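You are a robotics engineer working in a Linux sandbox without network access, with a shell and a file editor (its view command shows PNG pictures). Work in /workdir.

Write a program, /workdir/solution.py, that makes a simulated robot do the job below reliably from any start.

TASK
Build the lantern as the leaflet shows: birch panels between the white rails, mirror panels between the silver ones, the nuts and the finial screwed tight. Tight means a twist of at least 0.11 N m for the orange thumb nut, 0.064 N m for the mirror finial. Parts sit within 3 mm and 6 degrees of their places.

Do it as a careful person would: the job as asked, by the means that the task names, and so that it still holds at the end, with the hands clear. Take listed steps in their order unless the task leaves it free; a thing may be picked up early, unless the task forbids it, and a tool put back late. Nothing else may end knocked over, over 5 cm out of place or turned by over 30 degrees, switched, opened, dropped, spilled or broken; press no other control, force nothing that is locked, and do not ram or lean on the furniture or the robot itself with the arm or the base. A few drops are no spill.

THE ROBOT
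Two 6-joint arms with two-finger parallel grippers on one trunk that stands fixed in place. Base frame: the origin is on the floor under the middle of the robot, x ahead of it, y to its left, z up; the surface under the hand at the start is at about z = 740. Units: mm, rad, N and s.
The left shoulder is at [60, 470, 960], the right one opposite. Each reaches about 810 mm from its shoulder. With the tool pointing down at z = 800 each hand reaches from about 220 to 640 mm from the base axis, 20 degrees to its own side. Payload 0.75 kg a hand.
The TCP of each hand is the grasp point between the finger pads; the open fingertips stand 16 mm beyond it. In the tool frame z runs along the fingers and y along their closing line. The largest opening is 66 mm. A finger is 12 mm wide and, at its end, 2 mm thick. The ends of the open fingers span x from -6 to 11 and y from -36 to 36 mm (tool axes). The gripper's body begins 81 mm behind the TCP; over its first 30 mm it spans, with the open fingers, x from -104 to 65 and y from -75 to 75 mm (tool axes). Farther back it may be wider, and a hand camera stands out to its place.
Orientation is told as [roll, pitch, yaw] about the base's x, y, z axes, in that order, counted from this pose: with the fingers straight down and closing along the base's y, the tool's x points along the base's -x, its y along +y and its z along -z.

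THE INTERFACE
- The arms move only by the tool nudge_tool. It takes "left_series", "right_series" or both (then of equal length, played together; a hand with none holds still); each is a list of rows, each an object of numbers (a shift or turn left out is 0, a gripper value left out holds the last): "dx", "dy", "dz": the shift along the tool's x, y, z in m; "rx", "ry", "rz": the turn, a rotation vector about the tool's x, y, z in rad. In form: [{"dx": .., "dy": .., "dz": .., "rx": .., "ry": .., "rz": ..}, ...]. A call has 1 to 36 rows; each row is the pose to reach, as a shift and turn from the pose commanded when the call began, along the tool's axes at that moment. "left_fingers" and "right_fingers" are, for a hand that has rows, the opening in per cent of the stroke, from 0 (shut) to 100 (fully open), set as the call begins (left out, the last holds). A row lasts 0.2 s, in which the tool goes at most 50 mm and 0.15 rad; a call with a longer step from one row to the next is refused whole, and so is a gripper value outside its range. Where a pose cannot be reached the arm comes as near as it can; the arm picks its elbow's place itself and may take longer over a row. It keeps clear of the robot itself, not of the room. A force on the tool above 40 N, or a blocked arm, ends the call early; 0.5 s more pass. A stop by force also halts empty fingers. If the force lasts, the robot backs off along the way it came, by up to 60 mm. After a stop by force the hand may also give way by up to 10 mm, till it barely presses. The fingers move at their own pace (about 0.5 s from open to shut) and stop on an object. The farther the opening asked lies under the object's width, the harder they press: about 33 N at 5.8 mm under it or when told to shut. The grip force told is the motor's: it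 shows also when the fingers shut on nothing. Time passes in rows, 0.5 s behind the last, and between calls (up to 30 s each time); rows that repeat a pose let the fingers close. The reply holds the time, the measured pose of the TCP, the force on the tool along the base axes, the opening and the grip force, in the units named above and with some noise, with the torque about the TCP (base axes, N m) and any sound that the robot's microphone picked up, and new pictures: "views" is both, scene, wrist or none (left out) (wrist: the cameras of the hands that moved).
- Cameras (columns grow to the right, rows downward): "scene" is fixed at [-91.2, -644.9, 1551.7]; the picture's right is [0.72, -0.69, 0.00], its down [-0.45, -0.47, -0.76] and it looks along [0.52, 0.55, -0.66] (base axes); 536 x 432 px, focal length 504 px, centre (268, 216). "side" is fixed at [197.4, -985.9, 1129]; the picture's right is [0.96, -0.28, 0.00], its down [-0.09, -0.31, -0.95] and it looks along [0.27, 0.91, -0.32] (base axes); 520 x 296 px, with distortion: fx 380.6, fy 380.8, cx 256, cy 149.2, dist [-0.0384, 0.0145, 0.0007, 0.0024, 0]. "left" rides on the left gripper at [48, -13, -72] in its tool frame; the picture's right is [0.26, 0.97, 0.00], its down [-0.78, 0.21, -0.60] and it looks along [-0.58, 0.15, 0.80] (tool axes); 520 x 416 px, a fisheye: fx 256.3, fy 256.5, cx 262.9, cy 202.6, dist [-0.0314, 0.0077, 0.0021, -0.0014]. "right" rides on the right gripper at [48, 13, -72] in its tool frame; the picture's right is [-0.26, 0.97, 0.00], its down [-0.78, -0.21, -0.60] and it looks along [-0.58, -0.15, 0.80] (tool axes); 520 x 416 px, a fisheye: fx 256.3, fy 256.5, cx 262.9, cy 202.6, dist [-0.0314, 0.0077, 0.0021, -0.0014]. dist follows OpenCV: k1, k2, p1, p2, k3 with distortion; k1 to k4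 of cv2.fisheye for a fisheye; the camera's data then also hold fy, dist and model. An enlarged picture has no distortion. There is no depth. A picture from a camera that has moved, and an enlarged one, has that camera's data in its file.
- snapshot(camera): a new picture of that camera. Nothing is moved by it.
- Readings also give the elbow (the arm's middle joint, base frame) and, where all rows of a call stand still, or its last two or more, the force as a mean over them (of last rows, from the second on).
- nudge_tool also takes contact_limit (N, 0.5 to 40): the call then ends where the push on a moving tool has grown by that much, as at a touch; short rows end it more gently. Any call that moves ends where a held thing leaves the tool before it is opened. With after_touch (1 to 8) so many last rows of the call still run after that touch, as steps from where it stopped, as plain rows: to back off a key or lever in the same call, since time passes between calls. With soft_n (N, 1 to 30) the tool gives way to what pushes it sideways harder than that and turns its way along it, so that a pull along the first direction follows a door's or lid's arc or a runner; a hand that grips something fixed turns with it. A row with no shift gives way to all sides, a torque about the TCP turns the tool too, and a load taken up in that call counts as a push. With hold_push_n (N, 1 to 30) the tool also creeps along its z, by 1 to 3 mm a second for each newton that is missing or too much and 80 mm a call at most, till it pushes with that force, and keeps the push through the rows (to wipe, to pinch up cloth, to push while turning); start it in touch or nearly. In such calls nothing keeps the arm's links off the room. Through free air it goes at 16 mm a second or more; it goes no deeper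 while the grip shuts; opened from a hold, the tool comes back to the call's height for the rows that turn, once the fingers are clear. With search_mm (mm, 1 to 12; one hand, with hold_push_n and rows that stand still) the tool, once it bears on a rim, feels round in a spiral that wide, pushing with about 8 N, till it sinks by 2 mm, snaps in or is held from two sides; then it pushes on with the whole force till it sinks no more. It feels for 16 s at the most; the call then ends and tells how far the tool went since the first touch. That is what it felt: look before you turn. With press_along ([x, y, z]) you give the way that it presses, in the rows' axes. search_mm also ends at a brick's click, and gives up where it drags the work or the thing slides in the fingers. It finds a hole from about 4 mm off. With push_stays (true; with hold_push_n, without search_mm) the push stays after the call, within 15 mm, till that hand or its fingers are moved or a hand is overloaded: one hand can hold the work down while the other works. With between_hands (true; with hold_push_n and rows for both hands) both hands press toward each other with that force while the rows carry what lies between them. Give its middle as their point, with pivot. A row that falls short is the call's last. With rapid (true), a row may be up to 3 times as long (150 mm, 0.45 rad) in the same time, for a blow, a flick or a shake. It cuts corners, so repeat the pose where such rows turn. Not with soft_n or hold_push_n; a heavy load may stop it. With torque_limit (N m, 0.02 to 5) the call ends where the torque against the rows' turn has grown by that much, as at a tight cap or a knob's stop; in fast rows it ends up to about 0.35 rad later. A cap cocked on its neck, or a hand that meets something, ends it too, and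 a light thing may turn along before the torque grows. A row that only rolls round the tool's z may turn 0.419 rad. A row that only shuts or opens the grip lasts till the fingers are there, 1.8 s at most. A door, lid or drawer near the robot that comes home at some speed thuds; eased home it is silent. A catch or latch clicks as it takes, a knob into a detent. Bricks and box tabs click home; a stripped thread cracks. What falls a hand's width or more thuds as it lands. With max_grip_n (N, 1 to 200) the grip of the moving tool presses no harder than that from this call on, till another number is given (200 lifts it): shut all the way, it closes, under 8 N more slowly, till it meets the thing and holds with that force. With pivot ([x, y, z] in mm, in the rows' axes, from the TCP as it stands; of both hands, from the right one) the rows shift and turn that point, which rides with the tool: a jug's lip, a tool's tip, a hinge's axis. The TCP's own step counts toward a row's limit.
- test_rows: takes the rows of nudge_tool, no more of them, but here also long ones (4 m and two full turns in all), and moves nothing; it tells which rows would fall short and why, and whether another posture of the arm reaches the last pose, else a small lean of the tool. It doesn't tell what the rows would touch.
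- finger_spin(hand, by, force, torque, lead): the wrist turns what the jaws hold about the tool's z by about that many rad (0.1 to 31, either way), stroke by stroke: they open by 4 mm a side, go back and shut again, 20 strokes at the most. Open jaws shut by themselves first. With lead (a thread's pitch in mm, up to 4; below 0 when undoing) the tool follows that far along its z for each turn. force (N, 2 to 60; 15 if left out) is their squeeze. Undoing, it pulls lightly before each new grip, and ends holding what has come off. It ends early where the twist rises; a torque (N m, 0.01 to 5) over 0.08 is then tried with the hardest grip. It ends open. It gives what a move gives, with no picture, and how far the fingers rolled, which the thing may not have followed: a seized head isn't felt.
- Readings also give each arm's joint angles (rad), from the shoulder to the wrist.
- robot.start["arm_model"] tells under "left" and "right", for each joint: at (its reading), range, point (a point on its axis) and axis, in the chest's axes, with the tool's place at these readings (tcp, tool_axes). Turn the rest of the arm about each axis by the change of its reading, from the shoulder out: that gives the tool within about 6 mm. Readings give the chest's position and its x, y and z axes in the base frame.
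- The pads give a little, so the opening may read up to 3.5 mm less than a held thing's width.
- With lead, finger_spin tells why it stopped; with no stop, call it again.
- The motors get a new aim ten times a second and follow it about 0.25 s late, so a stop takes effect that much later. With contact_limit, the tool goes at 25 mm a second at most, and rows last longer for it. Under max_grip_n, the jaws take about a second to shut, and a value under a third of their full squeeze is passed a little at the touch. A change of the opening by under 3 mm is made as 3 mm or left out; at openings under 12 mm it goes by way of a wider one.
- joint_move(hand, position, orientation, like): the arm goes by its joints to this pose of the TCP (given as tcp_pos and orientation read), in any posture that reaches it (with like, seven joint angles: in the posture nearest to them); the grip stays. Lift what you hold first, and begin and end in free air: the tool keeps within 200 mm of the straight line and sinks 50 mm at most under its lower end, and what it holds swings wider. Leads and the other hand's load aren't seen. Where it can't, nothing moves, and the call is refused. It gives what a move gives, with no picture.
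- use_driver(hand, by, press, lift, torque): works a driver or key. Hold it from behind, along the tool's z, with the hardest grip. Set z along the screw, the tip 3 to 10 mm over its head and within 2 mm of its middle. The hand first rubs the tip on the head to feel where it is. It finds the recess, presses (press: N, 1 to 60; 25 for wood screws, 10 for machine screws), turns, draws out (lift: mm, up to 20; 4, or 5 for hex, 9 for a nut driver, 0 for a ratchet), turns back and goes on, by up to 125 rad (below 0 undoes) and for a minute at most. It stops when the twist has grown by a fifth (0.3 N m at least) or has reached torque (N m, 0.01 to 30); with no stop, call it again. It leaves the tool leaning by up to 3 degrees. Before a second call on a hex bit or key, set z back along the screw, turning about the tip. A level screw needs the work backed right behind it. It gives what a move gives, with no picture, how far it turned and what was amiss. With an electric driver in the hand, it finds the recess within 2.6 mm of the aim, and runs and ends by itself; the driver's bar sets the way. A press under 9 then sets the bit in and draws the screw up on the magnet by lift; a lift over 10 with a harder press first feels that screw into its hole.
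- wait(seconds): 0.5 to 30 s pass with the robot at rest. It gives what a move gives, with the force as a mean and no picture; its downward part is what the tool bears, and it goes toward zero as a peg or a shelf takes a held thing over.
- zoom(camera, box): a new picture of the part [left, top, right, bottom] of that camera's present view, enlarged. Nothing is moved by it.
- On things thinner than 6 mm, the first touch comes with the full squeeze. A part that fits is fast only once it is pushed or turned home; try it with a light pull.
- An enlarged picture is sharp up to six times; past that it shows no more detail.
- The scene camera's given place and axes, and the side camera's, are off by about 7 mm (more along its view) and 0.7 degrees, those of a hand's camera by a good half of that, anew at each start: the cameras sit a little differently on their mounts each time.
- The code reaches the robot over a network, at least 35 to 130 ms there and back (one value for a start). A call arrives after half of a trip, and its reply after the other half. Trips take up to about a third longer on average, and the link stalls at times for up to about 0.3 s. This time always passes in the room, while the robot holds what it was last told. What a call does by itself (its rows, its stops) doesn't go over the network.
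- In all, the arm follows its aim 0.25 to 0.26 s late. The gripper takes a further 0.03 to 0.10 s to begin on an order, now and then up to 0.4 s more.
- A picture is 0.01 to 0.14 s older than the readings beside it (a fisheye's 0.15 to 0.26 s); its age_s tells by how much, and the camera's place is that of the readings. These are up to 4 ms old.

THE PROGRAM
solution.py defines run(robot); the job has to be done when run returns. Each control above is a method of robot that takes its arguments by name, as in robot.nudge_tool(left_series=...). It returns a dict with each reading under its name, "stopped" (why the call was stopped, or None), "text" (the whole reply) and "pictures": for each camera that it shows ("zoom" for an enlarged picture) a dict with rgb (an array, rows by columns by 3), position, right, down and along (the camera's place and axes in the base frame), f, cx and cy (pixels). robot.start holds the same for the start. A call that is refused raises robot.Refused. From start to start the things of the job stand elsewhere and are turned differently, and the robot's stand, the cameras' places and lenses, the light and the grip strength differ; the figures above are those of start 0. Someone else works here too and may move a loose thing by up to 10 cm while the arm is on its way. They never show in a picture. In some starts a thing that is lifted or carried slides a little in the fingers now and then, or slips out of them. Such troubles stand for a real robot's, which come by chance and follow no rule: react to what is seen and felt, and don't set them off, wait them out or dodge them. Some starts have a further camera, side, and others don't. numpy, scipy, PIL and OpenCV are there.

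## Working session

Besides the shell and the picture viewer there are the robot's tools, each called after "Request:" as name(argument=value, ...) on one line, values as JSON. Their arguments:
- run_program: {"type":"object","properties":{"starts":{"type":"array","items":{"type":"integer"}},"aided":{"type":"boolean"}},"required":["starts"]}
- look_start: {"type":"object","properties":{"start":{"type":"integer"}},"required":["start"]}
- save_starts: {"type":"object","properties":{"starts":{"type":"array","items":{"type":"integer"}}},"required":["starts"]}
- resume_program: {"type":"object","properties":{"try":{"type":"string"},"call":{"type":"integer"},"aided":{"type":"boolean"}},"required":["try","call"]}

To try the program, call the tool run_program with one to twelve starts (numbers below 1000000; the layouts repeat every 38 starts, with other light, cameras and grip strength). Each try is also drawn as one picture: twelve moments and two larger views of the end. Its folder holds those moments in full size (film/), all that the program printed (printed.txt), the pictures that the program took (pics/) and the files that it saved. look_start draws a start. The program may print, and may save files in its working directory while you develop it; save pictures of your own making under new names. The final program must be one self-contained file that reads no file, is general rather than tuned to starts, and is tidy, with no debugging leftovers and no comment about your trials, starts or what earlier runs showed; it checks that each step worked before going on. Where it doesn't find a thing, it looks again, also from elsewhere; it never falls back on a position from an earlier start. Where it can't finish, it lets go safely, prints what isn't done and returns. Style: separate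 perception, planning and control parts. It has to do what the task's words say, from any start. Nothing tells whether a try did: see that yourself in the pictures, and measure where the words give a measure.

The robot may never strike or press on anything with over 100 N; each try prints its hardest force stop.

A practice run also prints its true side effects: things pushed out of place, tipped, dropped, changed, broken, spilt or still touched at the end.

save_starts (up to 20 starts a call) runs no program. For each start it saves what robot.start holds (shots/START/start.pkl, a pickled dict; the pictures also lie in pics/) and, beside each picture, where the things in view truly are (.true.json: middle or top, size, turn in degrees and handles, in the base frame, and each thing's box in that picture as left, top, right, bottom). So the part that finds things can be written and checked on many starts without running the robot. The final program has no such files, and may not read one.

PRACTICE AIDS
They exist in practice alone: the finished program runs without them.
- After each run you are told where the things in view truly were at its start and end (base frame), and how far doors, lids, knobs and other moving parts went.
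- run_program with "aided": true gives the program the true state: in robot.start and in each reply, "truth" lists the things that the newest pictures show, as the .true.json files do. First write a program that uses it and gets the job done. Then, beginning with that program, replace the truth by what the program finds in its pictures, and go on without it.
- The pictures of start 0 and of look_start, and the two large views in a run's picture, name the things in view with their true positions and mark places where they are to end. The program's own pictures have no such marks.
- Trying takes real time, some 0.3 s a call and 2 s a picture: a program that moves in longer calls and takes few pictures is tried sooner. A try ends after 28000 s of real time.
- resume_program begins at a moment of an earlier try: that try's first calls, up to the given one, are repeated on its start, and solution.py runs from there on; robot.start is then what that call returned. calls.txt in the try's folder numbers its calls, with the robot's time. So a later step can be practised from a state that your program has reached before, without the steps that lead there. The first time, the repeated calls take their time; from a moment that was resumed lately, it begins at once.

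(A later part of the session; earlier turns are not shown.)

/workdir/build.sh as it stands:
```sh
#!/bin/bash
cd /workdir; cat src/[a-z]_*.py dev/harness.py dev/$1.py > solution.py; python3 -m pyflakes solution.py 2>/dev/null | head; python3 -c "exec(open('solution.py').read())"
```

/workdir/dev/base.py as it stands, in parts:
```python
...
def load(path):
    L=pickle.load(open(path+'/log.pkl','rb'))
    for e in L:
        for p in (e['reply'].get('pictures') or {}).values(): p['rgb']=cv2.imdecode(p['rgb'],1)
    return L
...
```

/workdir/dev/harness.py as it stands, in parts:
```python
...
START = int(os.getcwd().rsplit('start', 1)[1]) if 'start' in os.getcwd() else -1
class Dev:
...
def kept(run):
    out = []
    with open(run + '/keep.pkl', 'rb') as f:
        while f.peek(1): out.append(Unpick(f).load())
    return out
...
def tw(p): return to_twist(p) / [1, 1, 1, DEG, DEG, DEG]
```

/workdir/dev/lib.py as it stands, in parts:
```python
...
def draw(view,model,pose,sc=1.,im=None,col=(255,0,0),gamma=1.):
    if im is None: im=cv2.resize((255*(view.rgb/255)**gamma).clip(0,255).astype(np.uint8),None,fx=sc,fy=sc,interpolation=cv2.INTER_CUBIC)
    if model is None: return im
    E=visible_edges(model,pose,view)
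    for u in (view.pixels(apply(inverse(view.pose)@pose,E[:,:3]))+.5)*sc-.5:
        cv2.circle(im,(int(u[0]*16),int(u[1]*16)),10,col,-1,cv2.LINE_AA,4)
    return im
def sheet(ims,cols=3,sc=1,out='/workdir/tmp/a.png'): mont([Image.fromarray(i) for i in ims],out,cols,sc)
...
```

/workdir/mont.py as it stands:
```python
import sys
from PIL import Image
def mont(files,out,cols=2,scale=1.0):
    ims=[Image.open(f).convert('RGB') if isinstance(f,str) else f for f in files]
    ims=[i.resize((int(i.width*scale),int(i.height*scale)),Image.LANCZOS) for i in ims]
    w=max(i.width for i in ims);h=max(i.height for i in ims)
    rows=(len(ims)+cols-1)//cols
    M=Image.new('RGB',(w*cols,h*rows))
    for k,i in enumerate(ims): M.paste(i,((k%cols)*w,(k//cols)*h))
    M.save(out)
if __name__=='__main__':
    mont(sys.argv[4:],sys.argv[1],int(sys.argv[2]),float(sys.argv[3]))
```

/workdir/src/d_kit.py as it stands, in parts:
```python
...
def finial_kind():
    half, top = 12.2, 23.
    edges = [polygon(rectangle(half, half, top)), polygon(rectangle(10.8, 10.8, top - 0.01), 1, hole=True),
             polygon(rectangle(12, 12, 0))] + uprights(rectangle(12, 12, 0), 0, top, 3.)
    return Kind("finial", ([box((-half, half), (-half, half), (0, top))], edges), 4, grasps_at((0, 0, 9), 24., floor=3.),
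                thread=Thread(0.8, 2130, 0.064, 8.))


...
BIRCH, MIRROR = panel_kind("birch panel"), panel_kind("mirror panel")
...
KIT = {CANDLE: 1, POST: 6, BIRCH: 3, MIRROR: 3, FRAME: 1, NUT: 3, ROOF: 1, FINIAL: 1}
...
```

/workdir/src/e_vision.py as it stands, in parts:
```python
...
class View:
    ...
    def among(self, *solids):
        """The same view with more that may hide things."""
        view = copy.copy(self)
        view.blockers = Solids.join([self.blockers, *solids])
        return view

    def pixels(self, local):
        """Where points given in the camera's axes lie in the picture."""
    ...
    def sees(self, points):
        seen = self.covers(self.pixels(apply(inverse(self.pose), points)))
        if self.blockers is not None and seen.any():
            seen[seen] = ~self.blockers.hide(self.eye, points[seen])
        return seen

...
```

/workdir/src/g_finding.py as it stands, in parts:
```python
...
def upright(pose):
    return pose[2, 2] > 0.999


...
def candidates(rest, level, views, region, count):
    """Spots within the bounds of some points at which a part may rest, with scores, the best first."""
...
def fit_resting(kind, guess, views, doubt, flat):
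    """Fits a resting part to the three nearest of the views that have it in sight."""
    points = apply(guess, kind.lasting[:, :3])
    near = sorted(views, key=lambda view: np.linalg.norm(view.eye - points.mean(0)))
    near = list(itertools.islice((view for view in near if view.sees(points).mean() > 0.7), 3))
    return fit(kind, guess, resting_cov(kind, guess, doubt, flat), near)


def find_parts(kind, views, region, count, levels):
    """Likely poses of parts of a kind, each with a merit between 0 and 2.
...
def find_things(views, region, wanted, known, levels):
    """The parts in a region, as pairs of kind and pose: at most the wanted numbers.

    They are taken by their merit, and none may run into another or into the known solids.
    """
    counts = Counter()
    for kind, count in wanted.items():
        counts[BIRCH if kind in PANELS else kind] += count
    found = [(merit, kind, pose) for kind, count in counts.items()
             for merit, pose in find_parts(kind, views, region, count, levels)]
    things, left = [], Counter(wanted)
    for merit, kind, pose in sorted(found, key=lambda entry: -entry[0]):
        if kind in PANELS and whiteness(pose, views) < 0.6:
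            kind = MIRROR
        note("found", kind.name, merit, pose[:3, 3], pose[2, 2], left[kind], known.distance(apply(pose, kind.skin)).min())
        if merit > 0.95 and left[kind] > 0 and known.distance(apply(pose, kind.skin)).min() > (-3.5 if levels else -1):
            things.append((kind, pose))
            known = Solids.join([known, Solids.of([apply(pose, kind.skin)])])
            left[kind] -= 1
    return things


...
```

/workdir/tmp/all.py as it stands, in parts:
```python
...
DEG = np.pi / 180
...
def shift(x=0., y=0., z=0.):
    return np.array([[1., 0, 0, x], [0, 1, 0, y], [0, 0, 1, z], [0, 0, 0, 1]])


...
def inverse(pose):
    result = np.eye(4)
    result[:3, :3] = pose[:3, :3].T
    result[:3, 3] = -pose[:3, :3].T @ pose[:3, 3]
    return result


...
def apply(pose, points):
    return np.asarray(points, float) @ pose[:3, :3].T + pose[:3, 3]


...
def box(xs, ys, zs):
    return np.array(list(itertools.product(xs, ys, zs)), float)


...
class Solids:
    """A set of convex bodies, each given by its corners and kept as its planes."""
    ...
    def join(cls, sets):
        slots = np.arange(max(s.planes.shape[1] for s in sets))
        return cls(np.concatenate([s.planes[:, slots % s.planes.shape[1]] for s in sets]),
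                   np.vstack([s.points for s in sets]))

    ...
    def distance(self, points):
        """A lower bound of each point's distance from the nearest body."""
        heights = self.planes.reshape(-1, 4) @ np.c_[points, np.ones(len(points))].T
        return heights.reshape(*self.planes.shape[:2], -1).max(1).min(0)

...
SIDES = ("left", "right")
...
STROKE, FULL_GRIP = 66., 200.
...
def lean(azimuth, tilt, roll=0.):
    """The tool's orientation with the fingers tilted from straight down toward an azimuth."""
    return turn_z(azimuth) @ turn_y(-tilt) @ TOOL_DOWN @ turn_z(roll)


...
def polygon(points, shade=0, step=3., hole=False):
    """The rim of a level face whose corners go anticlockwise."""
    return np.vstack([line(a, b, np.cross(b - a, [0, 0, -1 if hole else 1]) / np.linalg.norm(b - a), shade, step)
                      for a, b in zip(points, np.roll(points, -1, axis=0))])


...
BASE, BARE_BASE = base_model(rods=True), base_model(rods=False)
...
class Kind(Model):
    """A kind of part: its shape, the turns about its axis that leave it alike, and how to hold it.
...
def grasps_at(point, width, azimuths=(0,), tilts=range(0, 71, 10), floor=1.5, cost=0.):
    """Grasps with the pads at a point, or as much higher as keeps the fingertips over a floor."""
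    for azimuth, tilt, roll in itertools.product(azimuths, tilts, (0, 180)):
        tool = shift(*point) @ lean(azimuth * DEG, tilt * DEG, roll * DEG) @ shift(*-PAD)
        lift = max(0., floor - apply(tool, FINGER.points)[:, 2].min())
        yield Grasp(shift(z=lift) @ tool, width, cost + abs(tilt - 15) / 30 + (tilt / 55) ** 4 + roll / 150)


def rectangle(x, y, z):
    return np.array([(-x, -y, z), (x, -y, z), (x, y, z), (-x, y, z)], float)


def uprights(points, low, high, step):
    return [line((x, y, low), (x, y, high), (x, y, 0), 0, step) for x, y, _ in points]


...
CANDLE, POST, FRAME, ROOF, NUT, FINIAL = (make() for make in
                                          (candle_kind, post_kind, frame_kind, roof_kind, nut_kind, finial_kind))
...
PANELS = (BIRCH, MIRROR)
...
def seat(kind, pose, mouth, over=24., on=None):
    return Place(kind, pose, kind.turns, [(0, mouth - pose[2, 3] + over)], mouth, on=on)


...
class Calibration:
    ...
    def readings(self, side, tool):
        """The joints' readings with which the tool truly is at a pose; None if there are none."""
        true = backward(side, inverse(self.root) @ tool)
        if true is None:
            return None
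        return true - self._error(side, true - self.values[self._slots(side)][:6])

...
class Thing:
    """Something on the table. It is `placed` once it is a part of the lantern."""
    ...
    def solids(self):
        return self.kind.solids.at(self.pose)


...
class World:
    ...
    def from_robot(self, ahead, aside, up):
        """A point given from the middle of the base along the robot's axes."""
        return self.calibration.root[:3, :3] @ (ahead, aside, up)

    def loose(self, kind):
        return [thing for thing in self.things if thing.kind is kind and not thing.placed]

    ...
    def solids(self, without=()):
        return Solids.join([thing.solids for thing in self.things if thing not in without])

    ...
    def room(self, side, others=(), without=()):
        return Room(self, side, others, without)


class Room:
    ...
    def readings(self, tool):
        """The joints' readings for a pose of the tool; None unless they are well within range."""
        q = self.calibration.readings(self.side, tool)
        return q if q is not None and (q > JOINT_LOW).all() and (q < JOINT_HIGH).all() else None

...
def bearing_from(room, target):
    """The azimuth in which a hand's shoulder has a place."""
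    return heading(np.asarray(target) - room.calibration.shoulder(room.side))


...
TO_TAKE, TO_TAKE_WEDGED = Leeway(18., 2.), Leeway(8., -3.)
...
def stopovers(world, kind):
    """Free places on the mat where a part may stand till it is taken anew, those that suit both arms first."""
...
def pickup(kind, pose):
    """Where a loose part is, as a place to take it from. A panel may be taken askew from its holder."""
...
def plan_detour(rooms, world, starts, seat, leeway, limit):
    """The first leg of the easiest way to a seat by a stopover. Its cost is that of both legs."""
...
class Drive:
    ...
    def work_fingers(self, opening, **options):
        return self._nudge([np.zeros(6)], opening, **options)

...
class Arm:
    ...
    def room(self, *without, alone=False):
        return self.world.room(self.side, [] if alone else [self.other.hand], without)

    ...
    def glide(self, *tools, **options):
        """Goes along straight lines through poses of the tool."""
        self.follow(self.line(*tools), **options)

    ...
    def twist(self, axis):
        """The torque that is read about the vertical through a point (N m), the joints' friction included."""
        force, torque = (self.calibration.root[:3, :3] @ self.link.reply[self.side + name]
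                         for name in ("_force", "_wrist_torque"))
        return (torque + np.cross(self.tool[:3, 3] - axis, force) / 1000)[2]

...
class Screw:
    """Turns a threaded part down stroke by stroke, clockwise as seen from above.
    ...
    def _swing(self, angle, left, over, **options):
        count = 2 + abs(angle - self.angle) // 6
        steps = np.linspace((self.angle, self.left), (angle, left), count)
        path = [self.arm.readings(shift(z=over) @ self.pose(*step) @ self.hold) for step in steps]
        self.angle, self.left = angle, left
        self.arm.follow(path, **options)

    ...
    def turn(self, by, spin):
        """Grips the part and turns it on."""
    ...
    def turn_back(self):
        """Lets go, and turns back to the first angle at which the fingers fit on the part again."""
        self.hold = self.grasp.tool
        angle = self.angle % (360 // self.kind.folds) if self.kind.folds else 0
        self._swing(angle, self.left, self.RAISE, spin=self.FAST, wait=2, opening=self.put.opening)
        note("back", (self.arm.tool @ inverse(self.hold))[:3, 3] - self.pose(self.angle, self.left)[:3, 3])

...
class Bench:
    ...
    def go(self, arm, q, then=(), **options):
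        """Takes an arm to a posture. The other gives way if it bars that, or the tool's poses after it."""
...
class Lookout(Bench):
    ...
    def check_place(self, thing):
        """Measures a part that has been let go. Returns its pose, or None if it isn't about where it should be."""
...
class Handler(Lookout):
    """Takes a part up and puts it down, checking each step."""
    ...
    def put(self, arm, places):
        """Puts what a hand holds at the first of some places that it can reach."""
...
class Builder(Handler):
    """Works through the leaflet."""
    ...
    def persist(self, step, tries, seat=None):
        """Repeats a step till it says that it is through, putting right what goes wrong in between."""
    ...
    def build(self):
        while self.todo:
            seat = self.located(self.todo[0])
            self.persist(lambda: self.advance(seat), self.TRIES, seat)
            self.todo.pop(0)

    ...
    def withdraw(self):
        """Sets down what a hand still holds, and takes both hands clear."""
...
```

```bash
cd /workdir && grep -h "finial" runs/013_start*/log.txt | head -20; cat > tmp/v5.py <<'E'
exec(open('/workdir/dev/lib.py').read())
ims=[]
for run,xy in (('013_start38',(-264.6,-83.5)),('013_start45',None),('013_start47',(-279.7,-94.6)),('013_start52',(-272,-66.5))):
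    K=kept('/workdir/runs/'+run)
    e=[e for e in K if e['tag']=='stock'][0]
    F=find_parts(FINIAL,e['views'],e['region'],1,None)
    C=candidates(FINIAL.rests[0],0.,e['views'],e['region'],12)
    print(run,[(round(m,2),p[:2,3].round()) for m,p in F]); print([(round(float(m),2),p[:2,3].round()) for m,p in C])
    xy=xy or (-265,-90)
    pose=min([p for m,p in C+F],key=lambda p:np.linalg.norm(p[:2,3]-xy))
    P=np.array([*pose[:2,3],12.])
    near=[v for v in sorted(e['views'],key=lambda v:np.linalg.norm(v.eye-P)) if v.sees(P[None])[0]][:4]
    for v in near:
        u=v.pixels(apply(inverse(v.pose),P)); im=draw(v,FINIAL,pose,5.)
        im=cv2.getRectSubPix(im,(260,260),tuple((u*5).tolist())); ims.append(im)
sheet(ims,4,1)
E
python3 tmp/v5.py
```

```text
  63   95.6 found finial 1.13 [-264.74  -84.25] 1 46.05
  63   95.6 found finial 0.86 [61.24 -9.85] 0 -6.57
  63   96.3 found finial 1.17 [-252.17  -97.34] 1 59.11
  67  102.8 found finial 1.03 [-266.89 -102.55] 1 58.18
  63   98.4 found finial 0.80 [62.14  5.23] 1 -6.57
  63   98.4 missing {'finial': 1}
  88  155.5 found finial 0.96 [-265.    -82.87] 1 39.41
  88  155.5 found finial 0.76 [61.8   8.09] 0 -6.57
  63  100.7 found finial 1.05 [-278.88  -95.29] 1 37.15
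  63   99.2 found finial 1.04 [-271.8   -67.39] 1 28.86
013_start38 [(np.float64(1.06), array([-265.,  -83.])), (np.float64(0.7), array([-152., -166.]))]
[(0.53, array([-266.,  -83.])), (0.3, array([-386.,   68.])), (0.28, array([-386.,  -74.])), (0.27, array([-152., -167.])), (0.26, array([-8.,  7.])), (0.26, array([7., 8.])), (0.25, array([323.,  36.])), (0.25, array([-8., -7.])), (0.25, array([-336.,  -55.])), (0.24, array([ 7., -8.])), (0.24, array([140., 367.])), (0.23, array([ -32., -285.]))]
013_start45 []
[(0.47, array([-264.,  -82.])), (0.33, array([37., -7.])), (0.31, array([37.,  6.])), (0.29, array([-437.,  -77.])), (0.28, array([-8.,  8.])), (0.28, array([-8., -7.])), (0.27, array([-427.,   39.])), (0.27, array([-177., -167.])), (0.27, array([ 7., -7.])), (0.27, array([7., 7.])), (0.26, array([325.,  39.])), (0.26, array([-379.,  -72.]))]
013_start47 [(np.float64(0.96), array([-280.,  -95.]))]
[(0.52, array([-280.,  -94.])), (0.34, array([-61.,  10.])), (0.34, array([-38.,  -6.])), (0.33, array([-61.,  -9.])), (0.28, array([-436.,  -76.])), (0.27, array([-8.,  7.])), (0.27, array([-8., -8.])), (0.26, array([-380.,  -73.])), (0.26, array([ 7., -8.])), (0.26, array([7., 7.])), (0.26, array([-111., -138.])), (0.25, array([325.,  41.]))]
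013_start52 [(np.float64(0.98), array([-272.,  -66.]))]
[(0.48, array([-272.,  -65.])), (0.3, array([140., 362.])), (0.28, array([ -98., -170.])), (0.27, array([-7.,  7.])), (0.26, array([7., 7.])), (0.26, array([-372.,  -64.])), (0.26, array([ 7., -8.])), (0.26, array([-298.,   81.])), (0.26, array([-267.,  132.])), (0.26, array([-8., -8.])), (0.25, array([ 48., 284.])), (0.25, array([-226.,  245.]))]
```

View /workdir/tmp/a.png

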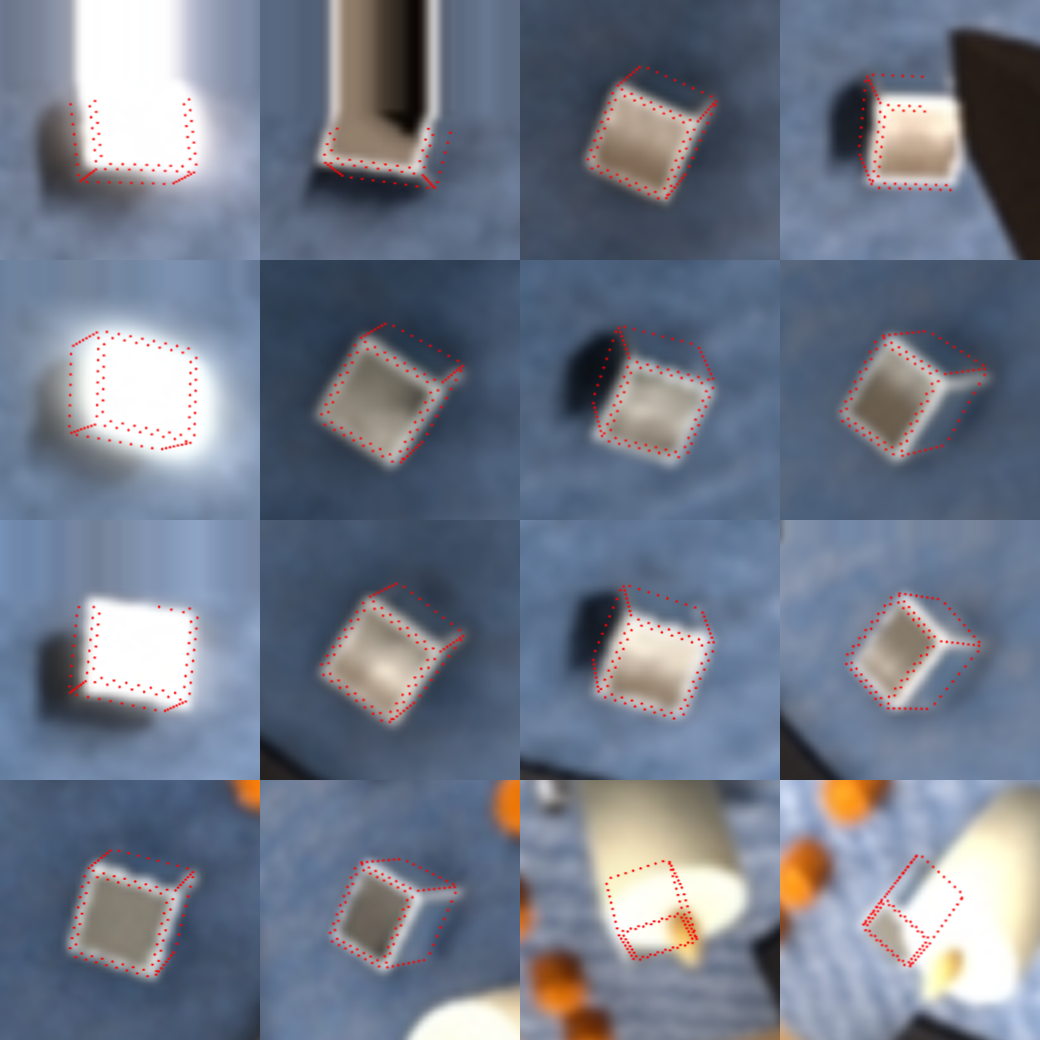

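```bash
cd /workdir && cat > tmp/v6.py <<'E'
exec(open('/workdir/dev/lib.py').read())
def mk(inner,bottom,half=12.2,top=23.,up=True):
    edges=[polygon(rectangle(half,half,top),step=2.)]
    if inner: edges.append(polygon(rectangle(10.8, 10.8, top - 0.01), 1, hole=True))
    if bottom: edges.append(polygon(rectangle(12, 12, 0),step=bottom))
    if up: edges+=uprights(rectangle(12, 12, 0), 0, top, 3.)
    return Kind("finial", ([box((-half, half), (-half, half), (0, top))], edges), 4, grasps_at((0, 0, 9), 24., floor=3.))
V={'all':mk(1,3),'noinner':mk(0,3),'noinner6':mk(0,6),'top+up':mk(0,0),'top':mk(0,0,up=False)}
for run in ('013_start38','013_start40','013_start41','013_start45','013_start47','013_start52'):
    K=kept('/workdir/runs/'+run)
    e=[e for e in K if e['tag']=='stock'][0]
    views=[v.among(BASE.solids) for v in e['views']]
    C=candidates(V['top'].rests[0],0.,views,e['region'],6)
    print(run,np.array([c[0] for c in C]))
    for n,k in V.items(): print('   %9s'%n,np.array([fit_resting(k,c[1],views,1.5,True).match for c in C]))
E
python3 tmp/v6.py; grep -h " found " runs/013_start*/log.txt | awk '$1<70{print $4,$5,$6}' | sed 's/\[.*//' | sort | awk '{k=$1; v=$NF; a[k]=a[k]" "v} END{for(k in a) print k,a[k]}'
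```

```text
013_start38 [0.58 0.31 0.28 0.27 0.27 0.26]
         all [0.58 0.37 0.24 0.46 0.28 0.34]
     noinner [0.64 0.44 0.33 0.46 0.38 0.42]
    noinner6 [0.7  0.47 0.33 0.48 0.38 0.4 ]
      top+up [0.69 0.49 0.32 0.53 0.41 0.39]
         top [0.63 0.64 0.38 0.65 0.47 0.38]
013_start40 [0.58 0.31 0.31 0.3  0.28 0.27]
         all [0.62 0.38 0.31 0.28 0.38 0.3 ]
     noinner [0.65 0.51 0.43 0.33 0.51 0.4 ]
    noinner6 [0.67 0.51 0.42 0.33 0.54 0.4 ]
      top+up [0.76 0.51 0.43 0.35 0.52 0.38]
         top [0.78 0.44 0.47 0.49 0.4  0.33]
013_start41 [0.51 0.35 0.34 0.31 0.3  0.3 ]
         all [0.54 0.26 0.   0.36 0.   0.33]
     noinner [0.64 0.31 0.   0.47 0.   0.42]
    noinner6 [0.63 0.28 0.   0.45 0.   0.41]
      top+up [0.65 0.25 0.   0.48 0.   0.45]
         top [0.68 0.19 0.36 0.59 0.48 0.47]
013_start45 [0.51 0.31 0.28 0.27 0.27 0.27]
         all [0.44 0.27 0.36 0.   0.41 0.27]
     noinner [0.49 0.36 0.36 0.   0.5  0.33]
    noinner6 [0.5  0.31 0.39 0.   0.49 0.36]
      top+up [0.49 0.28 0.43 0.   0.5  0.38]
         top [0.49 0.27 0.55 0.28 0.47 0.44]
013_start47 [0.55 0.3  0.26 0.25 0.25 0.25]
         all [0.45 0.42 0.29 0.   0.42 0.  ]
     noinner [0.52 0.43 0.27 0.   0.56 0.  ]
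    noinner6 [0.55 0.44 0.31 0.   0.53 0.  ]
      top+up [0.58 0.49 0.31 0.   0.53 0.  ]
         top [0.47 0.51 0.31 0.28 0.52 0.31]
013_start52 [0.5  0.31 0.3  0.29 0.28 0.27]
         all [0.5  0.   0.32 0.   0.35 0.31]
     noinner [0.55 0.   0.37 0.   0.39 0.41]
    noinner6 [0.56 0.   0.38 0.   0.41 0.38]
      top+up [0.59 0.   0.39 0.   0.4  0.38]
         top [0.67 0.34 0.42 0.47 0.57 0.4 ]
finial  0.80 0.86 1.03 1.04 1.05 1.13 1.17
nut  0.69 0.70 0.70 0.70 0.71 0.71 0.72 0.72 0.72 0.72 0.73 0.74 0.75 0.75 0.75 0.75 0.75 0.75 0.76 0.76 0.76 0.77 0.77 0.79 0.81 0.81 0.81 0.84 0.85 0.87 0.87 0.88 0.90 0.90 0.91 0.91 0.92 0.95 0.97 0.99 1.51 1.52 1.53 1.54 1.54 1.54 1.54 1.54 1.55 1.55 1.57 1.57 1.57 1.58 1.58 1.60 1.61 1.69
mirror  0.87 0.95 0.96 1.15 1.20 1.24 1.26 1.34 1.34 1.34 1.34 1.36 1.38 1.40 1.40 1.43 1.43 1.44 1.45 1.45 1.48 1.50 1.55
frame  1.17 1.45 1.46 1.47 1.49 1.50
candle  0.69 0.73 0.73 0.74 0.76 0.87 0.98 1.57 1.58 1.64 1.65 1.71 1.78
birch  1.21 1.29 1.33 1.33 1.34 1.34 1.35 1.37 1.42 1.43 1.44 1.45 1.46 1.47 1.49 1.52 1.52 1.53
roof  1.55 1.60 1.62 1.62 1.64 1.71
post  0.71 0.71 0.71 0.73 0.77 0.79 0.81 0.89 1.36 1.40 1.41 1.44 1.46 1.47 1.47 1.48 1.48 1.48 1.50 1.50 1.51 1.52 1.52 1.53 1.53 1.54 1.54 1.54 1.55 1.55 1.56 1.57 1.58 1.59 1.59 1.60 1.60 1.60 1.60 1.62 1.63 1.64 1.65 1.66
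```

```bash
cd /workdir && python3 - <<'E'
p='src/d_kit.py'; s=open(p).read()
s=s.replace('''    edges = [polygon(rectangle(half, half, top)), polygon(rectangle(10.8, 10.8, top - 0.01), 1, hole=True),
             polygon(rectangle(12, 12, 0))] + uprights(rectangle(12, 12, 0), 0, top, 3.)
''','''    edges = [polygon(rectangle(half, half, top), step=2.), polygon(rectangle(12, 12, 0), step=6.)]
    edges += uprights(rectangle(12, 12, 0), 0, top, 3.)
''')
open(p,'w').write(s)
E
cat > tmp/v7.py <<'E'
exec(open('/workdir/dev/lib.py').read())
note=lambda *a:None
R={}
for run in ('013_start38','013_start41','013_start45','013_start52'):
    K=kept('/workdir/runs/'+run)
    e=[e for e in K if e['tag']=='stock'][0]
    views=[v.among(BASE.solids) for v in e['views']]
    T=[Thing(k,p) for k,p in find_things(views,e['region'],Counter(KIT),BASE.solids,None)]
    print(run,len(T))
    known=Solids.join([BASE.solids]+[t.solids for t in T])
    for kind in KIT:
        if kind is MIRROR: continue
        for sc,spot in candidates(kind.rests[0],0.,views,e['region'],KIT[kind]*(2 if kind is BIRCH else 1)+3):
            m=fit_resting(kind,spot,views,1.5,True).match
            true=any(np.linalg.norm(t.pose[:2,3]-spot[:2,3])<5 and (t.kind is kind or kind is BIRCH and t.kind is MIRROR) for t in T)
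            if true or known.distance(apply(spot,kind.skin)).min()>-1: R.setdefault((kind.name,true),[]).append((round(float(sc),2),round(float(m),2)))
for k,v in sorted(R.items()): print(k,sorted(v)[:6] if k[1] else sorted(v)[-6:])
E
time python3 tmp/v7.py
```

```text
013_start38 19
013_start41 19
013_start45 19
013_start52 19
('birch panel', False) [(0.54, 0.29), (0.54, 0.3), (0.54, 0.42), (0.54, 0.44), (0.56, 0.51), (0.6, 0.3)]
('birch panel', True) [(0.61, 0.72), (0.62, 0.62), (0.62, 0.74), (0.62, 0.77), (0.63, 0.74), (0.65, 0.67)]
('candle', False) [(0.31, 0.32), (0.32, 0.37), (0.37, 0.34), (0.38, 0.38), (0.39, 0.39), (0.42, 0.38)]
('candle', True) [(0.64, 0.94), (0.74, 0.89), (0.78, 0.88), (0.79, 0.92)]
('finial', False) [(0.3, 0.38), (0.31, 0.31), (0.31, 0.45), (0.31, 0.47), (0.35, 0.28)]
('finial', True) [(0.5, 0.56), (0.51, 0.5), (0.51, 0.63), (0.58, 0.7)]
('frame', True) [(0.55, 0.61), (0.62, 0.86), (0.63, 0.87), (0.64, 0.84)]
('nut', False) [(0.34, 0.56), (0.34, 0.63), (0.35, 0.56), (0.36, 0.62), (0.38, 0.5), (0.39, 0.37)]
('nut', True) [(0.67, 0.88), (0.68, 0.86), (0.68, 0.88), (0.69, 0.85), (0.69, 0.85), (0.69, 0.88)]
('post', False) [(0.29, 0.38), (0.33, 0.38), (0.38, 0.4)]
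('post', True) [(0.66, 0.71), (0.78, 0.73), (0.79, 0.68), (0.79, 0.78), (0.79, 0.8), (0.8, 0.66)]
('roof', False) [(0.25, 0.2), (0.29, 0.23), (0.3, 0.29)]
('roof', True) [(0.73, 0.89), (0.75, 0.87), (0.75, 0.89), (0.76, 0.93)]
real	4m33.695s
user	4m53.826s
sys	0m39.220s
```

```bash
cd /workdir && python3 - <<'E'
p='src/g_finding.py'; s=open(p).read()
s=s.replace('''        if merit > 0.95 and left[kind] > 0 and known.distance(apply(pose, kind.skin)).min() > (-3.5 if levels else -1):
''','''        clear = known.distance(apply(pose, kind.skin)).min() > (-3.5 if levels else -1)
        if clear and left[kind] > 0 and merit > (0.88 if kind is FINIAL else 1.05):
''')
s=s.replace('''    They are taken by their merit, and none may run into another or into the known solids.
''','''    They are taken by their merit, and none may run into another or into the known solids. The finial
    needs less merit, as its sides mirror the mat.
''')
open(p,'w').write(s)
E
cat > dev/e12.py <<'E'
Dev.most_time = 1150; Dev.most_troubles = 10
def study(self):
    arm, axis = self.arm, self.put.pose[:3, 3]
    if not self.kind.folds: return old_home(self)
    tight = False
    while not tight and self.left > -2000:
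        if self.angle == self.sweep: self.turn_back()
        self.turn(45 if self.angle % 90 == 0 else 45 - self.angle % 45 if self.angle % 45 else 45, 0.68)
        tight = arm.drive.opening > 25.5
    note('TIGHT at', self.left)
    for grip in (8., 5., 12., 20.):
        self.turn_back()
        pose = B.check_place(Thing(FINIAL, self.pose(self.angle, 0))) if grip == 8 else None
        arm.drive.work_fingers(0., max_grip_n=grip); arm.drive.work_fingers(0., max_grip_n=grip)
        note('GRIP', grip, arm.drive.opening, arm.link.reply[arm.side + '_finger_force'], arm.twist(axis))
        for k in range(14):
            self._swing(self.angle + 3, self.left, 0., spin=0.4)
            note('  step', self.angle, tw(inverse(self.put.pose) @ arm.tool @ inverse(self.hold))[5], arm.drive.opening, arm.link.reply[arm.side + '_finger_force'], round(arm.twist(axis), 3).__repr__())
        arm.drive.work_fingers(self.put.opening)
        self.angle = min(self.angle, 89)
old_home = Screw.drive_home; Screw.drive_home = study
old_bring = Handler.bring
def bring(self, arm, places):
    kind = arm.load.thing.kind
    if kind in DROPS:
        DROPS.remove(kind)
        stop = stopovers(self.world, FRAME if len(stopovers(self.world, FRAME)) else ROOF)[0].pose[:3, 3]
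        for tilt in (25, 40, 10):
            tool = shift(*stop[:2], 0) @ lean(bearing_from(arm.room(), stop), tilt * DEG + 0.5, 0.5)
            tool = shift(z=45 - apply(tool @ arm.load.in_hand, kind.skin)[:, 2].min()) @ tool
            if arm.room().readings(tool) is not None: break
        self.go(arm, arm.readings(tool))
        arm.drive.work_fingers(STROKE); arm.drive.work_fingers(0.); note('DROPPED', kind.name, stop)
        arm.glide(shift(z=30) @ arm.tool)
    return old_bring(self, arm, places)
Handler.bring = bring
DROPS = []
def main(robot):
    global B, plan_next
    B = b = Builder(robot); b.persist(b.prepare, 2)
    pick = lambda kind: [s for s in b.todo if s.kind is kind]
    longs = [s for s in pick(POST) if s.mouth > 100]
    if START in (0, 43): b.todo = longs + pick(FRAME) + pick(NUT)[:START == 0] + pick(ROOF) + pick(FINIAL)
    if START == 56:
        b.todo = pick(POST)[:2] + sorted(pick(BIRCH) + pick(MIRROR), key=lambda s: -s.pose[:3, 3] @ b.world.from_robot(1, 0, 0))[:4]
        old = plan_next; done = []
        def plan_next(world, seat):
            if seat.kind in PANELS and not any(s is seat for s in done):
                done.append(seat)
                return plan_detour([world.room(s) for s in SIDES], world, {t: pickup(t.kind, t.pose) for t in world.loose(seat.kind)}, seat, TO_TAKE, 20) or old(world, seat)
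            return old(world, seat)
    if START == 40: DROPS[:] = [POST, BIRCH]; b.todo = pick(POST)[:1] + pick(BIRCH)
    if START == 77: DROPS[:] = [CANDLE, MIRROR]; b.todo = pick(CANDLE) + pick(MIRROR)
    old_plan = plan_next
    if START in (40, 77):
        def plan_next(world, seat):
            lying = [t for t in world.loose(seat.kind) if not upright(t.pose)]
            hidden = [t for t in world.loose(seat.kind) if lying and t not in lying]
            for t in hidden: t.placed = True
            try: return old_plan(world, seat)
            finally:
                for t in hidden: t.placed = False
    try: b.build()
    except Hopeless as e: note('HOPELESS', e)
    b.withdraw()
E
./build.sh e12; rm -f tmp/abort
```

```text
(no output)
```

Request:
run_program(starts=[0,43,56,40,77])

```text
start 0: the program ran to its end; ended at 917 s after 483 calls; force stops 0; side effects: none; picture: runs/016_start0/film.png
truly, at the start (base frame, mm): battery candle middle [299.0, -51.0, 787.0], turned 45.0 degrees; silver post middle [315.0, 135.0, 797.0], turned -90.0 degrees; birch panel middle [470.0, 145.0, 797.0], turned -90.0 degrees; silver post middle [315.0, 215.0, 797.0], turned -90.0 degrees; mirror panel middle [555.0, 185.0, 797.0], turned -90.0 degrees; silver post middle [315.0, 295.0, 797.0], turned -90.0 degrees; birch panel middle [470.0, 235.0, 797.0], turned -90.0 degrees; silver post middle [375.0, 175.0, 797.0], turned -90.0 degrees; mirror panel middle [555.0, 275.0, 797.0], turned -90.0 degrees; silver post middle [375.0, 255.0, 797.0], turned -90.0 degrees; birch panel middle [470.0, 325.0, 797.0], turned -90.0 degrees; silver post middle [375.0, 335.0, 797.0], turned -90.0 degrees; mirror panel middle [555.0, 365.0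, 797.0], turned -90.0 degrees; top frame middle [461.0, -408.0, 754.0], turned 102.0 degrees; lantern roof middle [504.0, -227.0, 774.0], turned -132.0 degrees; orange thumb nut middle [315.0, -255.0, 760.0], turned -90.0 degrees
truly, at the end (base frame, mm): battery candle middle [299.0, -51.0, 787.0], turned 45.0 degrees; silver post middle [495.0, -50.0, 813.0], turned -103.0 degrees; birch panel middle [470.0, 145.0, 797.0], turned -90.0 degrees; silver post middle [315.0, 215.0, 797.0], turned -90.0 degrees; mirror panel middle [555.0, 185.0, 797.0], turned -90.0 degrees; silver post middle [315.0, 295.0, 797.0], turned -90.0 degrees; birch panel middle [470.0, 235.0, 797.0], turned -90.0 degrees; silver post middle [443.0, 50.0, 814.0], turned -138.0 degrees; mirror panel middle [555.0, 275.0, 797.0], turned -90.0 degrees; silver post middle [375.0, 255.0, 797.0], turned -90.0 degrees; birch panel middle [470.0, 325.0, 797.0], turned -90.0 degrees; silver post middle [382.0, -45.0, 813.0], turned 74.0 degrees; mirror panel middle [555.0, 365.0, 797.0], turned -90.0 degrees; top frame middle [441.0, -14.0, 865.0], turned 27.0 degrees; lantern roof middle [440.0, -15.0, 887.0], turned -95.0 degrees; orange thumb nut middle [495.0, -50.0, 880.0], turned 101.0 degrees
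The left hand stays where it is: no free way for the left arm.

start 43: the program ran to its end; ended at 1151 s after 581 calls; force stops 0; side effects: none; picture: runs/016_start43/film.png
truly, at the start (base frame, mm): battery candle middle [411.0, -150.0, 787.0], turned 163.0 degrees; silver post middle [415.0, 185.0, 797.0], turned -90.0 degrees; birch panel middle [570.0, 195.0, 797.0], turned -90.0 degrees; silver post middle [415.0, 265.0, 797.0], turned -90.0 degrees; mirror panel middle [655.0, 235.0, 797.0], turned -90.0 degrees; silver post middle [415.0, 345.0, 797.0], turned -90.0 degrees; birch panel middle [570.0, 285.0, 797.0], turned -90.0 degrees; silver post middle [475.0, 225.0, 797.0], turned -90.0 degrees; mirror panel middle [655.0, 325.0, 797.0], turned -90.0 degrees; silver post middle [475.0, 305.0, 797.0], turned -90.0 degrees; birch panel middle [570.0, 375.0, 797.0], turned -90.0 degrees; silver post middle [475.0, 385.0, 797.0], turned -90.0 degrees; mirror panel middle [655.0, 415.0, 797.0], turned -90.0 degrees; top frame middle [585.0, -382.0, 754.0], turned -60.0 degrees; lantern roof middle [616.0, -198.0, 774.0], turned 4.0 degrees; orange thumb nut middle [415.0, -205.0, 760.0], turned -90.0 degrees
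truly, at the end (base frame, mm): battery candle middle [411.0, -150.0, 787.0], turned 163.0 degrees; silver post middle [595.0, 0.0, 813.0], turned -81.0 degrees; birch panel middle [570.0, 195.0, 797.0], turned -90.0 degrees; silver post middle [415.0, 265.0, 797.0], turned -90.0 degrees; mirror panel middle [655.0, 235.0, 797.0], turned -90.0 degrees; silver post middle [415.0, 345.0, 797.0], turned -90.0 degrees; birch panel middle [570.0, 285.0, 797.0], turned -90.0 degrees; silver post middle [543.0, 101.0, 813.0], turned -107.0 degrees; mirror panel middle [655.0, 325.0, 797.0], turned -90.0 degrees; silver post middle [475.0, 305.0, 797.0], turned -90.0 degrees; birch panel middle [570.0, 375.0, 797.0], turned -90.0 degrees; silver post middle [482.0, 5.0, 813.0], turned 73.0 degrees; mirror panel middle [655.0, 415.0, 797.0], turned -90.0 degrees; top frame middle [541.0, 37.0, 865.0], turned 28.0 degrees; lantern roof middle [540.0, 36.0, 887.0], turned -94.0 degrees; orange thumb nut middle [415.0, -205.0, 760.0], turned -90.0 degrees
obot, name)(**arguments)
  File "solution.py", line 2486, in f
    if Dev.troubles > Dev.most_troubles or Dev.t > Dev.most_time or time.time() - Dev.t0 > Dev.most_wall or os.path.exists('/workdir/tmp/abort'): raise Abort()
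                                                                                                                                                  ^^^^^^^^^^^^^
<run_path>.Abort

start 56: the program ran to its end; ended at 341 s after 157 calls; force stops 0; side effects: none; picture: runs/016_start56/film.png
truly, at the start (base frame, mm): battery candle middle [386.0, -187.0, 787.0], turned -62.0 degrees; silver post middle [415.0, 135.0, 797.0], turned -90.0 degrees; birch panel middle [570.0, 145.0, 797.0], turned -90.0 degrees; silver post middle [415.0, 215.0, 797.0], turned -90.0 degrees; mirror panel middle [655.0, 185.0, 797.0], turned -90.0 degrees; silver post middle [415.0, 295.0, 797.0], turned -90.0 degrees; birch panel middle [570.0, 235.0, 797.0], turned -90.0 degrees; silver post middle [475.0, 175.0, 797.0], turned -90.0 degrees; mirror panel middle [655.0, 275.0, 797.0], turned -90.0 degrees; silver post middle [475.0, 255.0, 797.0], turned -90.0 degrees; birch panel middle [570.0, 325.0, 797.0], turned -90.0 degrees; silver post middle [475.0, 335.0, 797.0], turned -90.0 degrees; mirror panel middle [655.0, 365.0, 797.0], turned -90.0 degrees; top frame middle [605.0, -336.0, 754.0], turned -90.0 degrees; lantern roof middle [589.0, -166.0, 774.0], turned -179.0 degrees; orange thumb nut middle [415.0, -255.0, 760.0], turned -90.0 degrees
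truly, at the end (base frame, mm): battery candle middle [386.0, -187.0, 787.0], turned -62.0 degrees; silver post middle [597.0, -47.0, 813.0], turned -125.0 degrees; birch panel middle [570.0, 145.0, 797.0], turned -90.0 degrees; silver post middle [415.0, 215.0, 797.0], turned -90.0 degrees; mirror panel middle [655.0, 185.0, 797.0], turned -90.0 degrees; silver post middle [597.0, 17.0, 813.0], turned 125.0 degrees; birch panel middle [570.0, 235.0, 797.0], turned -90.0 degrees; silver post middle [475.0, 175.0, 797.0], turned -90.0 degrees; mirror panel middle [655.0, 275.0, 797.0], turned -90.0 degrees; silver post middle [475.0, 255.0, 797.0], turned -90.0 degrees; birch panel middle [570.0, 325.0, 797.0], turned -90.0 degrees; silver post middle [475.0, 335.0, 797.0], turned -90.0 degrees; mirror panel middle [655.0, 365.0, 797.0], turned -90.0 degrees; top frame middle [605.0, -336.0, 754.0], turned -90.0 degrees; lantern roof middle [589.0, -166.0, 774.0], turned -179.0 degrees; orange thumb nut middle [415.0, -255.0, 760.0], turned -90.0 degrees

start 40: the program ran to its end; ended at 141 s after 73 calls; force stops 0; side effects: hl post4 is still touched; picture: runs/016_start40/film.png
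truly, at the start (base frame, mm): battery candle middle [456.0, -163.0, 787.0], turned 77.0 degrees; silver post middle [365.0, 135.0, 797.0], turned -90.0 degrees; birch panel middle [520.0, 145.0, 797.0], turned -90.0 degrees; silver post middle [365.0, 215.0, 797.0], turned -90.0 degrees; mirror panel middle [605.0, 185.0, 797.0], turned -90.0 degrees; silver post middle [365.0, 295.0, 797.0], turned -90.0 degrees; birch panel middle [520.0, 235.0, 797.0], turned -90.0 degrees; silver post middle [425.0, 175.0, 797.0], turned -90.0 degrees; mirror panel middle [605.0, 275.0, 797.0], turned -90.0 degrees; silver post middle [425.0, 255.0, 797.0], turned -90.0 degrees; birch panel middle [520.0, 325.0, 797.0], turned -90.0 degrees; silver post middle [425.0, 335.0, 797.0], turned -90.0 degrees; mirror panel middle [605.0, 365.0, 797.0], turned -90.0 degrees; top frame middle [565.0, -422.0, 754.0], turned 99.0 degrees; lantern roof middle [578.0, -230.0, 774.0], turned -32.0 degrees; orange thumb nut middle [365.0, -255.0, 760.0], turned -90.0 degrees
truly, at the end (base frame, mm): battery candle middle [456.0, -163.0, 787.0], turned 77.0 degrees; silver post middle [365.0, 135.0, 797.0], turned -90.0 degrees; birch panel middle [520.0, 145.0, 797.0], turned -90.0 degrees; silver post middle [365.0, 215.0, 797.0], turned -90.0 degrees; mirror panel middle [605.0, 185.0, 797.0], turned -90.0 degrees; silver post middle [365.0, 295.0, 797.0], turned -90.0 degrees; birch panel middle [520.0, 235.0, 797.0], turned -90.0 degrees; silver post middle [425.0, 175.0, 797.0], turned -90.0 degrees; mirror panel middle [605.0, 275.0, 797.0], turned -90.0 degrees; silver post middle [424.0, 256.0, 848.0], turned -89.0 degrees; birch panel middle [520.0, 325.0, 797.0], turned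 -90.0 degrees; silver post middle [425.0, 335.0, 797.0], turned -90.0 degrees; mirror panel middle [605.0, 365.0, 797.0], turned -90.0 degrees; top frame middle [565.0, -422.0, 754.0], turned 99.0 degrees; lantern roof middle [578.0, -230.0, 774.0], turned -32.0 degrees; orange thumb nut middle [365.0, -255.0, 760.0], turned -90.0 degrees
^^^^^^^
  File "solution.py", line 2190, in put
    place, put = self.bring(arm, places)
                 ~~~~~~~~~~^^^^^^^^^^^^^
  File "solution.py", line 2539, in bring
    stop = stopovers(self.world, FRAME if len(stopovers(self.world, FRAME)) else ROOF)[0].pose[:3, 3]
           ~~~~~~~~~~~~~~~~~~~~~~~~~~~~~~~~~~~~~~~~~~~~~~~~~~~~~~~~~~~~~~~~~~~~~~~~~~~^^^
IndexError: list index out of range

start 77: the program ran to its end; ended at 927 s after 480 calls; force stops 0; side effects: none; picture: runs/016_start77/film.png
truly, at the start (base frame, mm): battery candle middle [574.0, -39.0, 787.0], turned -161.0 degrees; silver post middle [315.0, 85.0, 797.0], turned -90.0 degrees; birch panel middle [470.0, 95.0, 797.0], turned -90.0 degrees; silver post middle [315.0, 165.0, 797.0], turned -90.0 degrees; mirror panel middle [555.0, 135.0, 797.0], turned -90.0 degrees; silver post middle [315.0, 245.0, 797.0], turned -90.0 degrees; birch panel middle [470.0, 185.0, 797.0], turned -90.0 degrees; silver post middle [375.0, 125.0, 797.0], turned -90.0 degrees; mirror panel middle [555.0, 225.0, 797.0], turned -90.0 degrees; silver post middle [375.0, 205.0, 797.0], turned -90.0 degrees; birch panel middle [470.0, 275.0, 797.0], turned -90.0 degrees; silver post middle [375.0, 285.0, 797.0], turned -90.0 degrees; mirror panel middle [555.0, 315.0, 797.0], turned -90.0 degrees; top frame middle [498.0, -470.0, 754.0], turned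 15.0 degrees; lantern roof middle [478.0, -236.0, 774.0], turned -170.0 degrees; orange thumb nut middle [315.0, -305.0, 760.0], turned -90.0 degrees
truly, at the end (base frame, mm): battery candle middle [443.0, -64.0, 803.0], turned 143.0 degrees; silver post middle [318.0, 85.0, 797.0], turned -89.0 degrees; birch panel middle [474.0, 97.0, 797.0], turned -89.0 degrees; silver post middle [317.0, 165.0, 797.0], turned -89.0 degrees; mirror panel middle [309.0, -235.0, 752.0], turned -92.0 degrees; silver post middle [316.0, 245.0, 797.0], turned -89.0 degrees; birch panel middle [472.0, 187.0, 797.0], turned -89.0 degrees; silver post middle [377.0, 126.0, 797.0], turned -89.0 degrees; mirror panel middle [471.0, -15.0, 813.0], turned -29.0 degrees; silver post middle [377.0, 206.0, 797.0], turned -89.0 degrees; birch panel middle [471.0, 277.0, 797.0], turned -89.0 degrees; silver post middle [376.0, 286.0, 797.0], turned -89.0 degrees; mirror panel middle [473.0, -112.0, 813.0], turned -149.0 degrees; top frame middle [506.0, -468.0, 754.0], turned 15.0 degrees; lantern roof middle [482.0, -235.0, 774.0], turned -170.0 degrees; orange thumb nut middle [321.0, -305.0, 760.0], turned -90.0 degrees
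obot, name)(**arguments)
  File "solution.py", line 2486, in f
    if Dev.troubles > Dev.most_troubles or Dev.t > Dev.most_time or time.time() - Dev.t0 > Dev.most_wall or os.path.exists('/workdir/tmp/abort'): raise Abort()
                                                                                                                                                  ^^^^^^^^^^^^^
<run_path>.Abort
```

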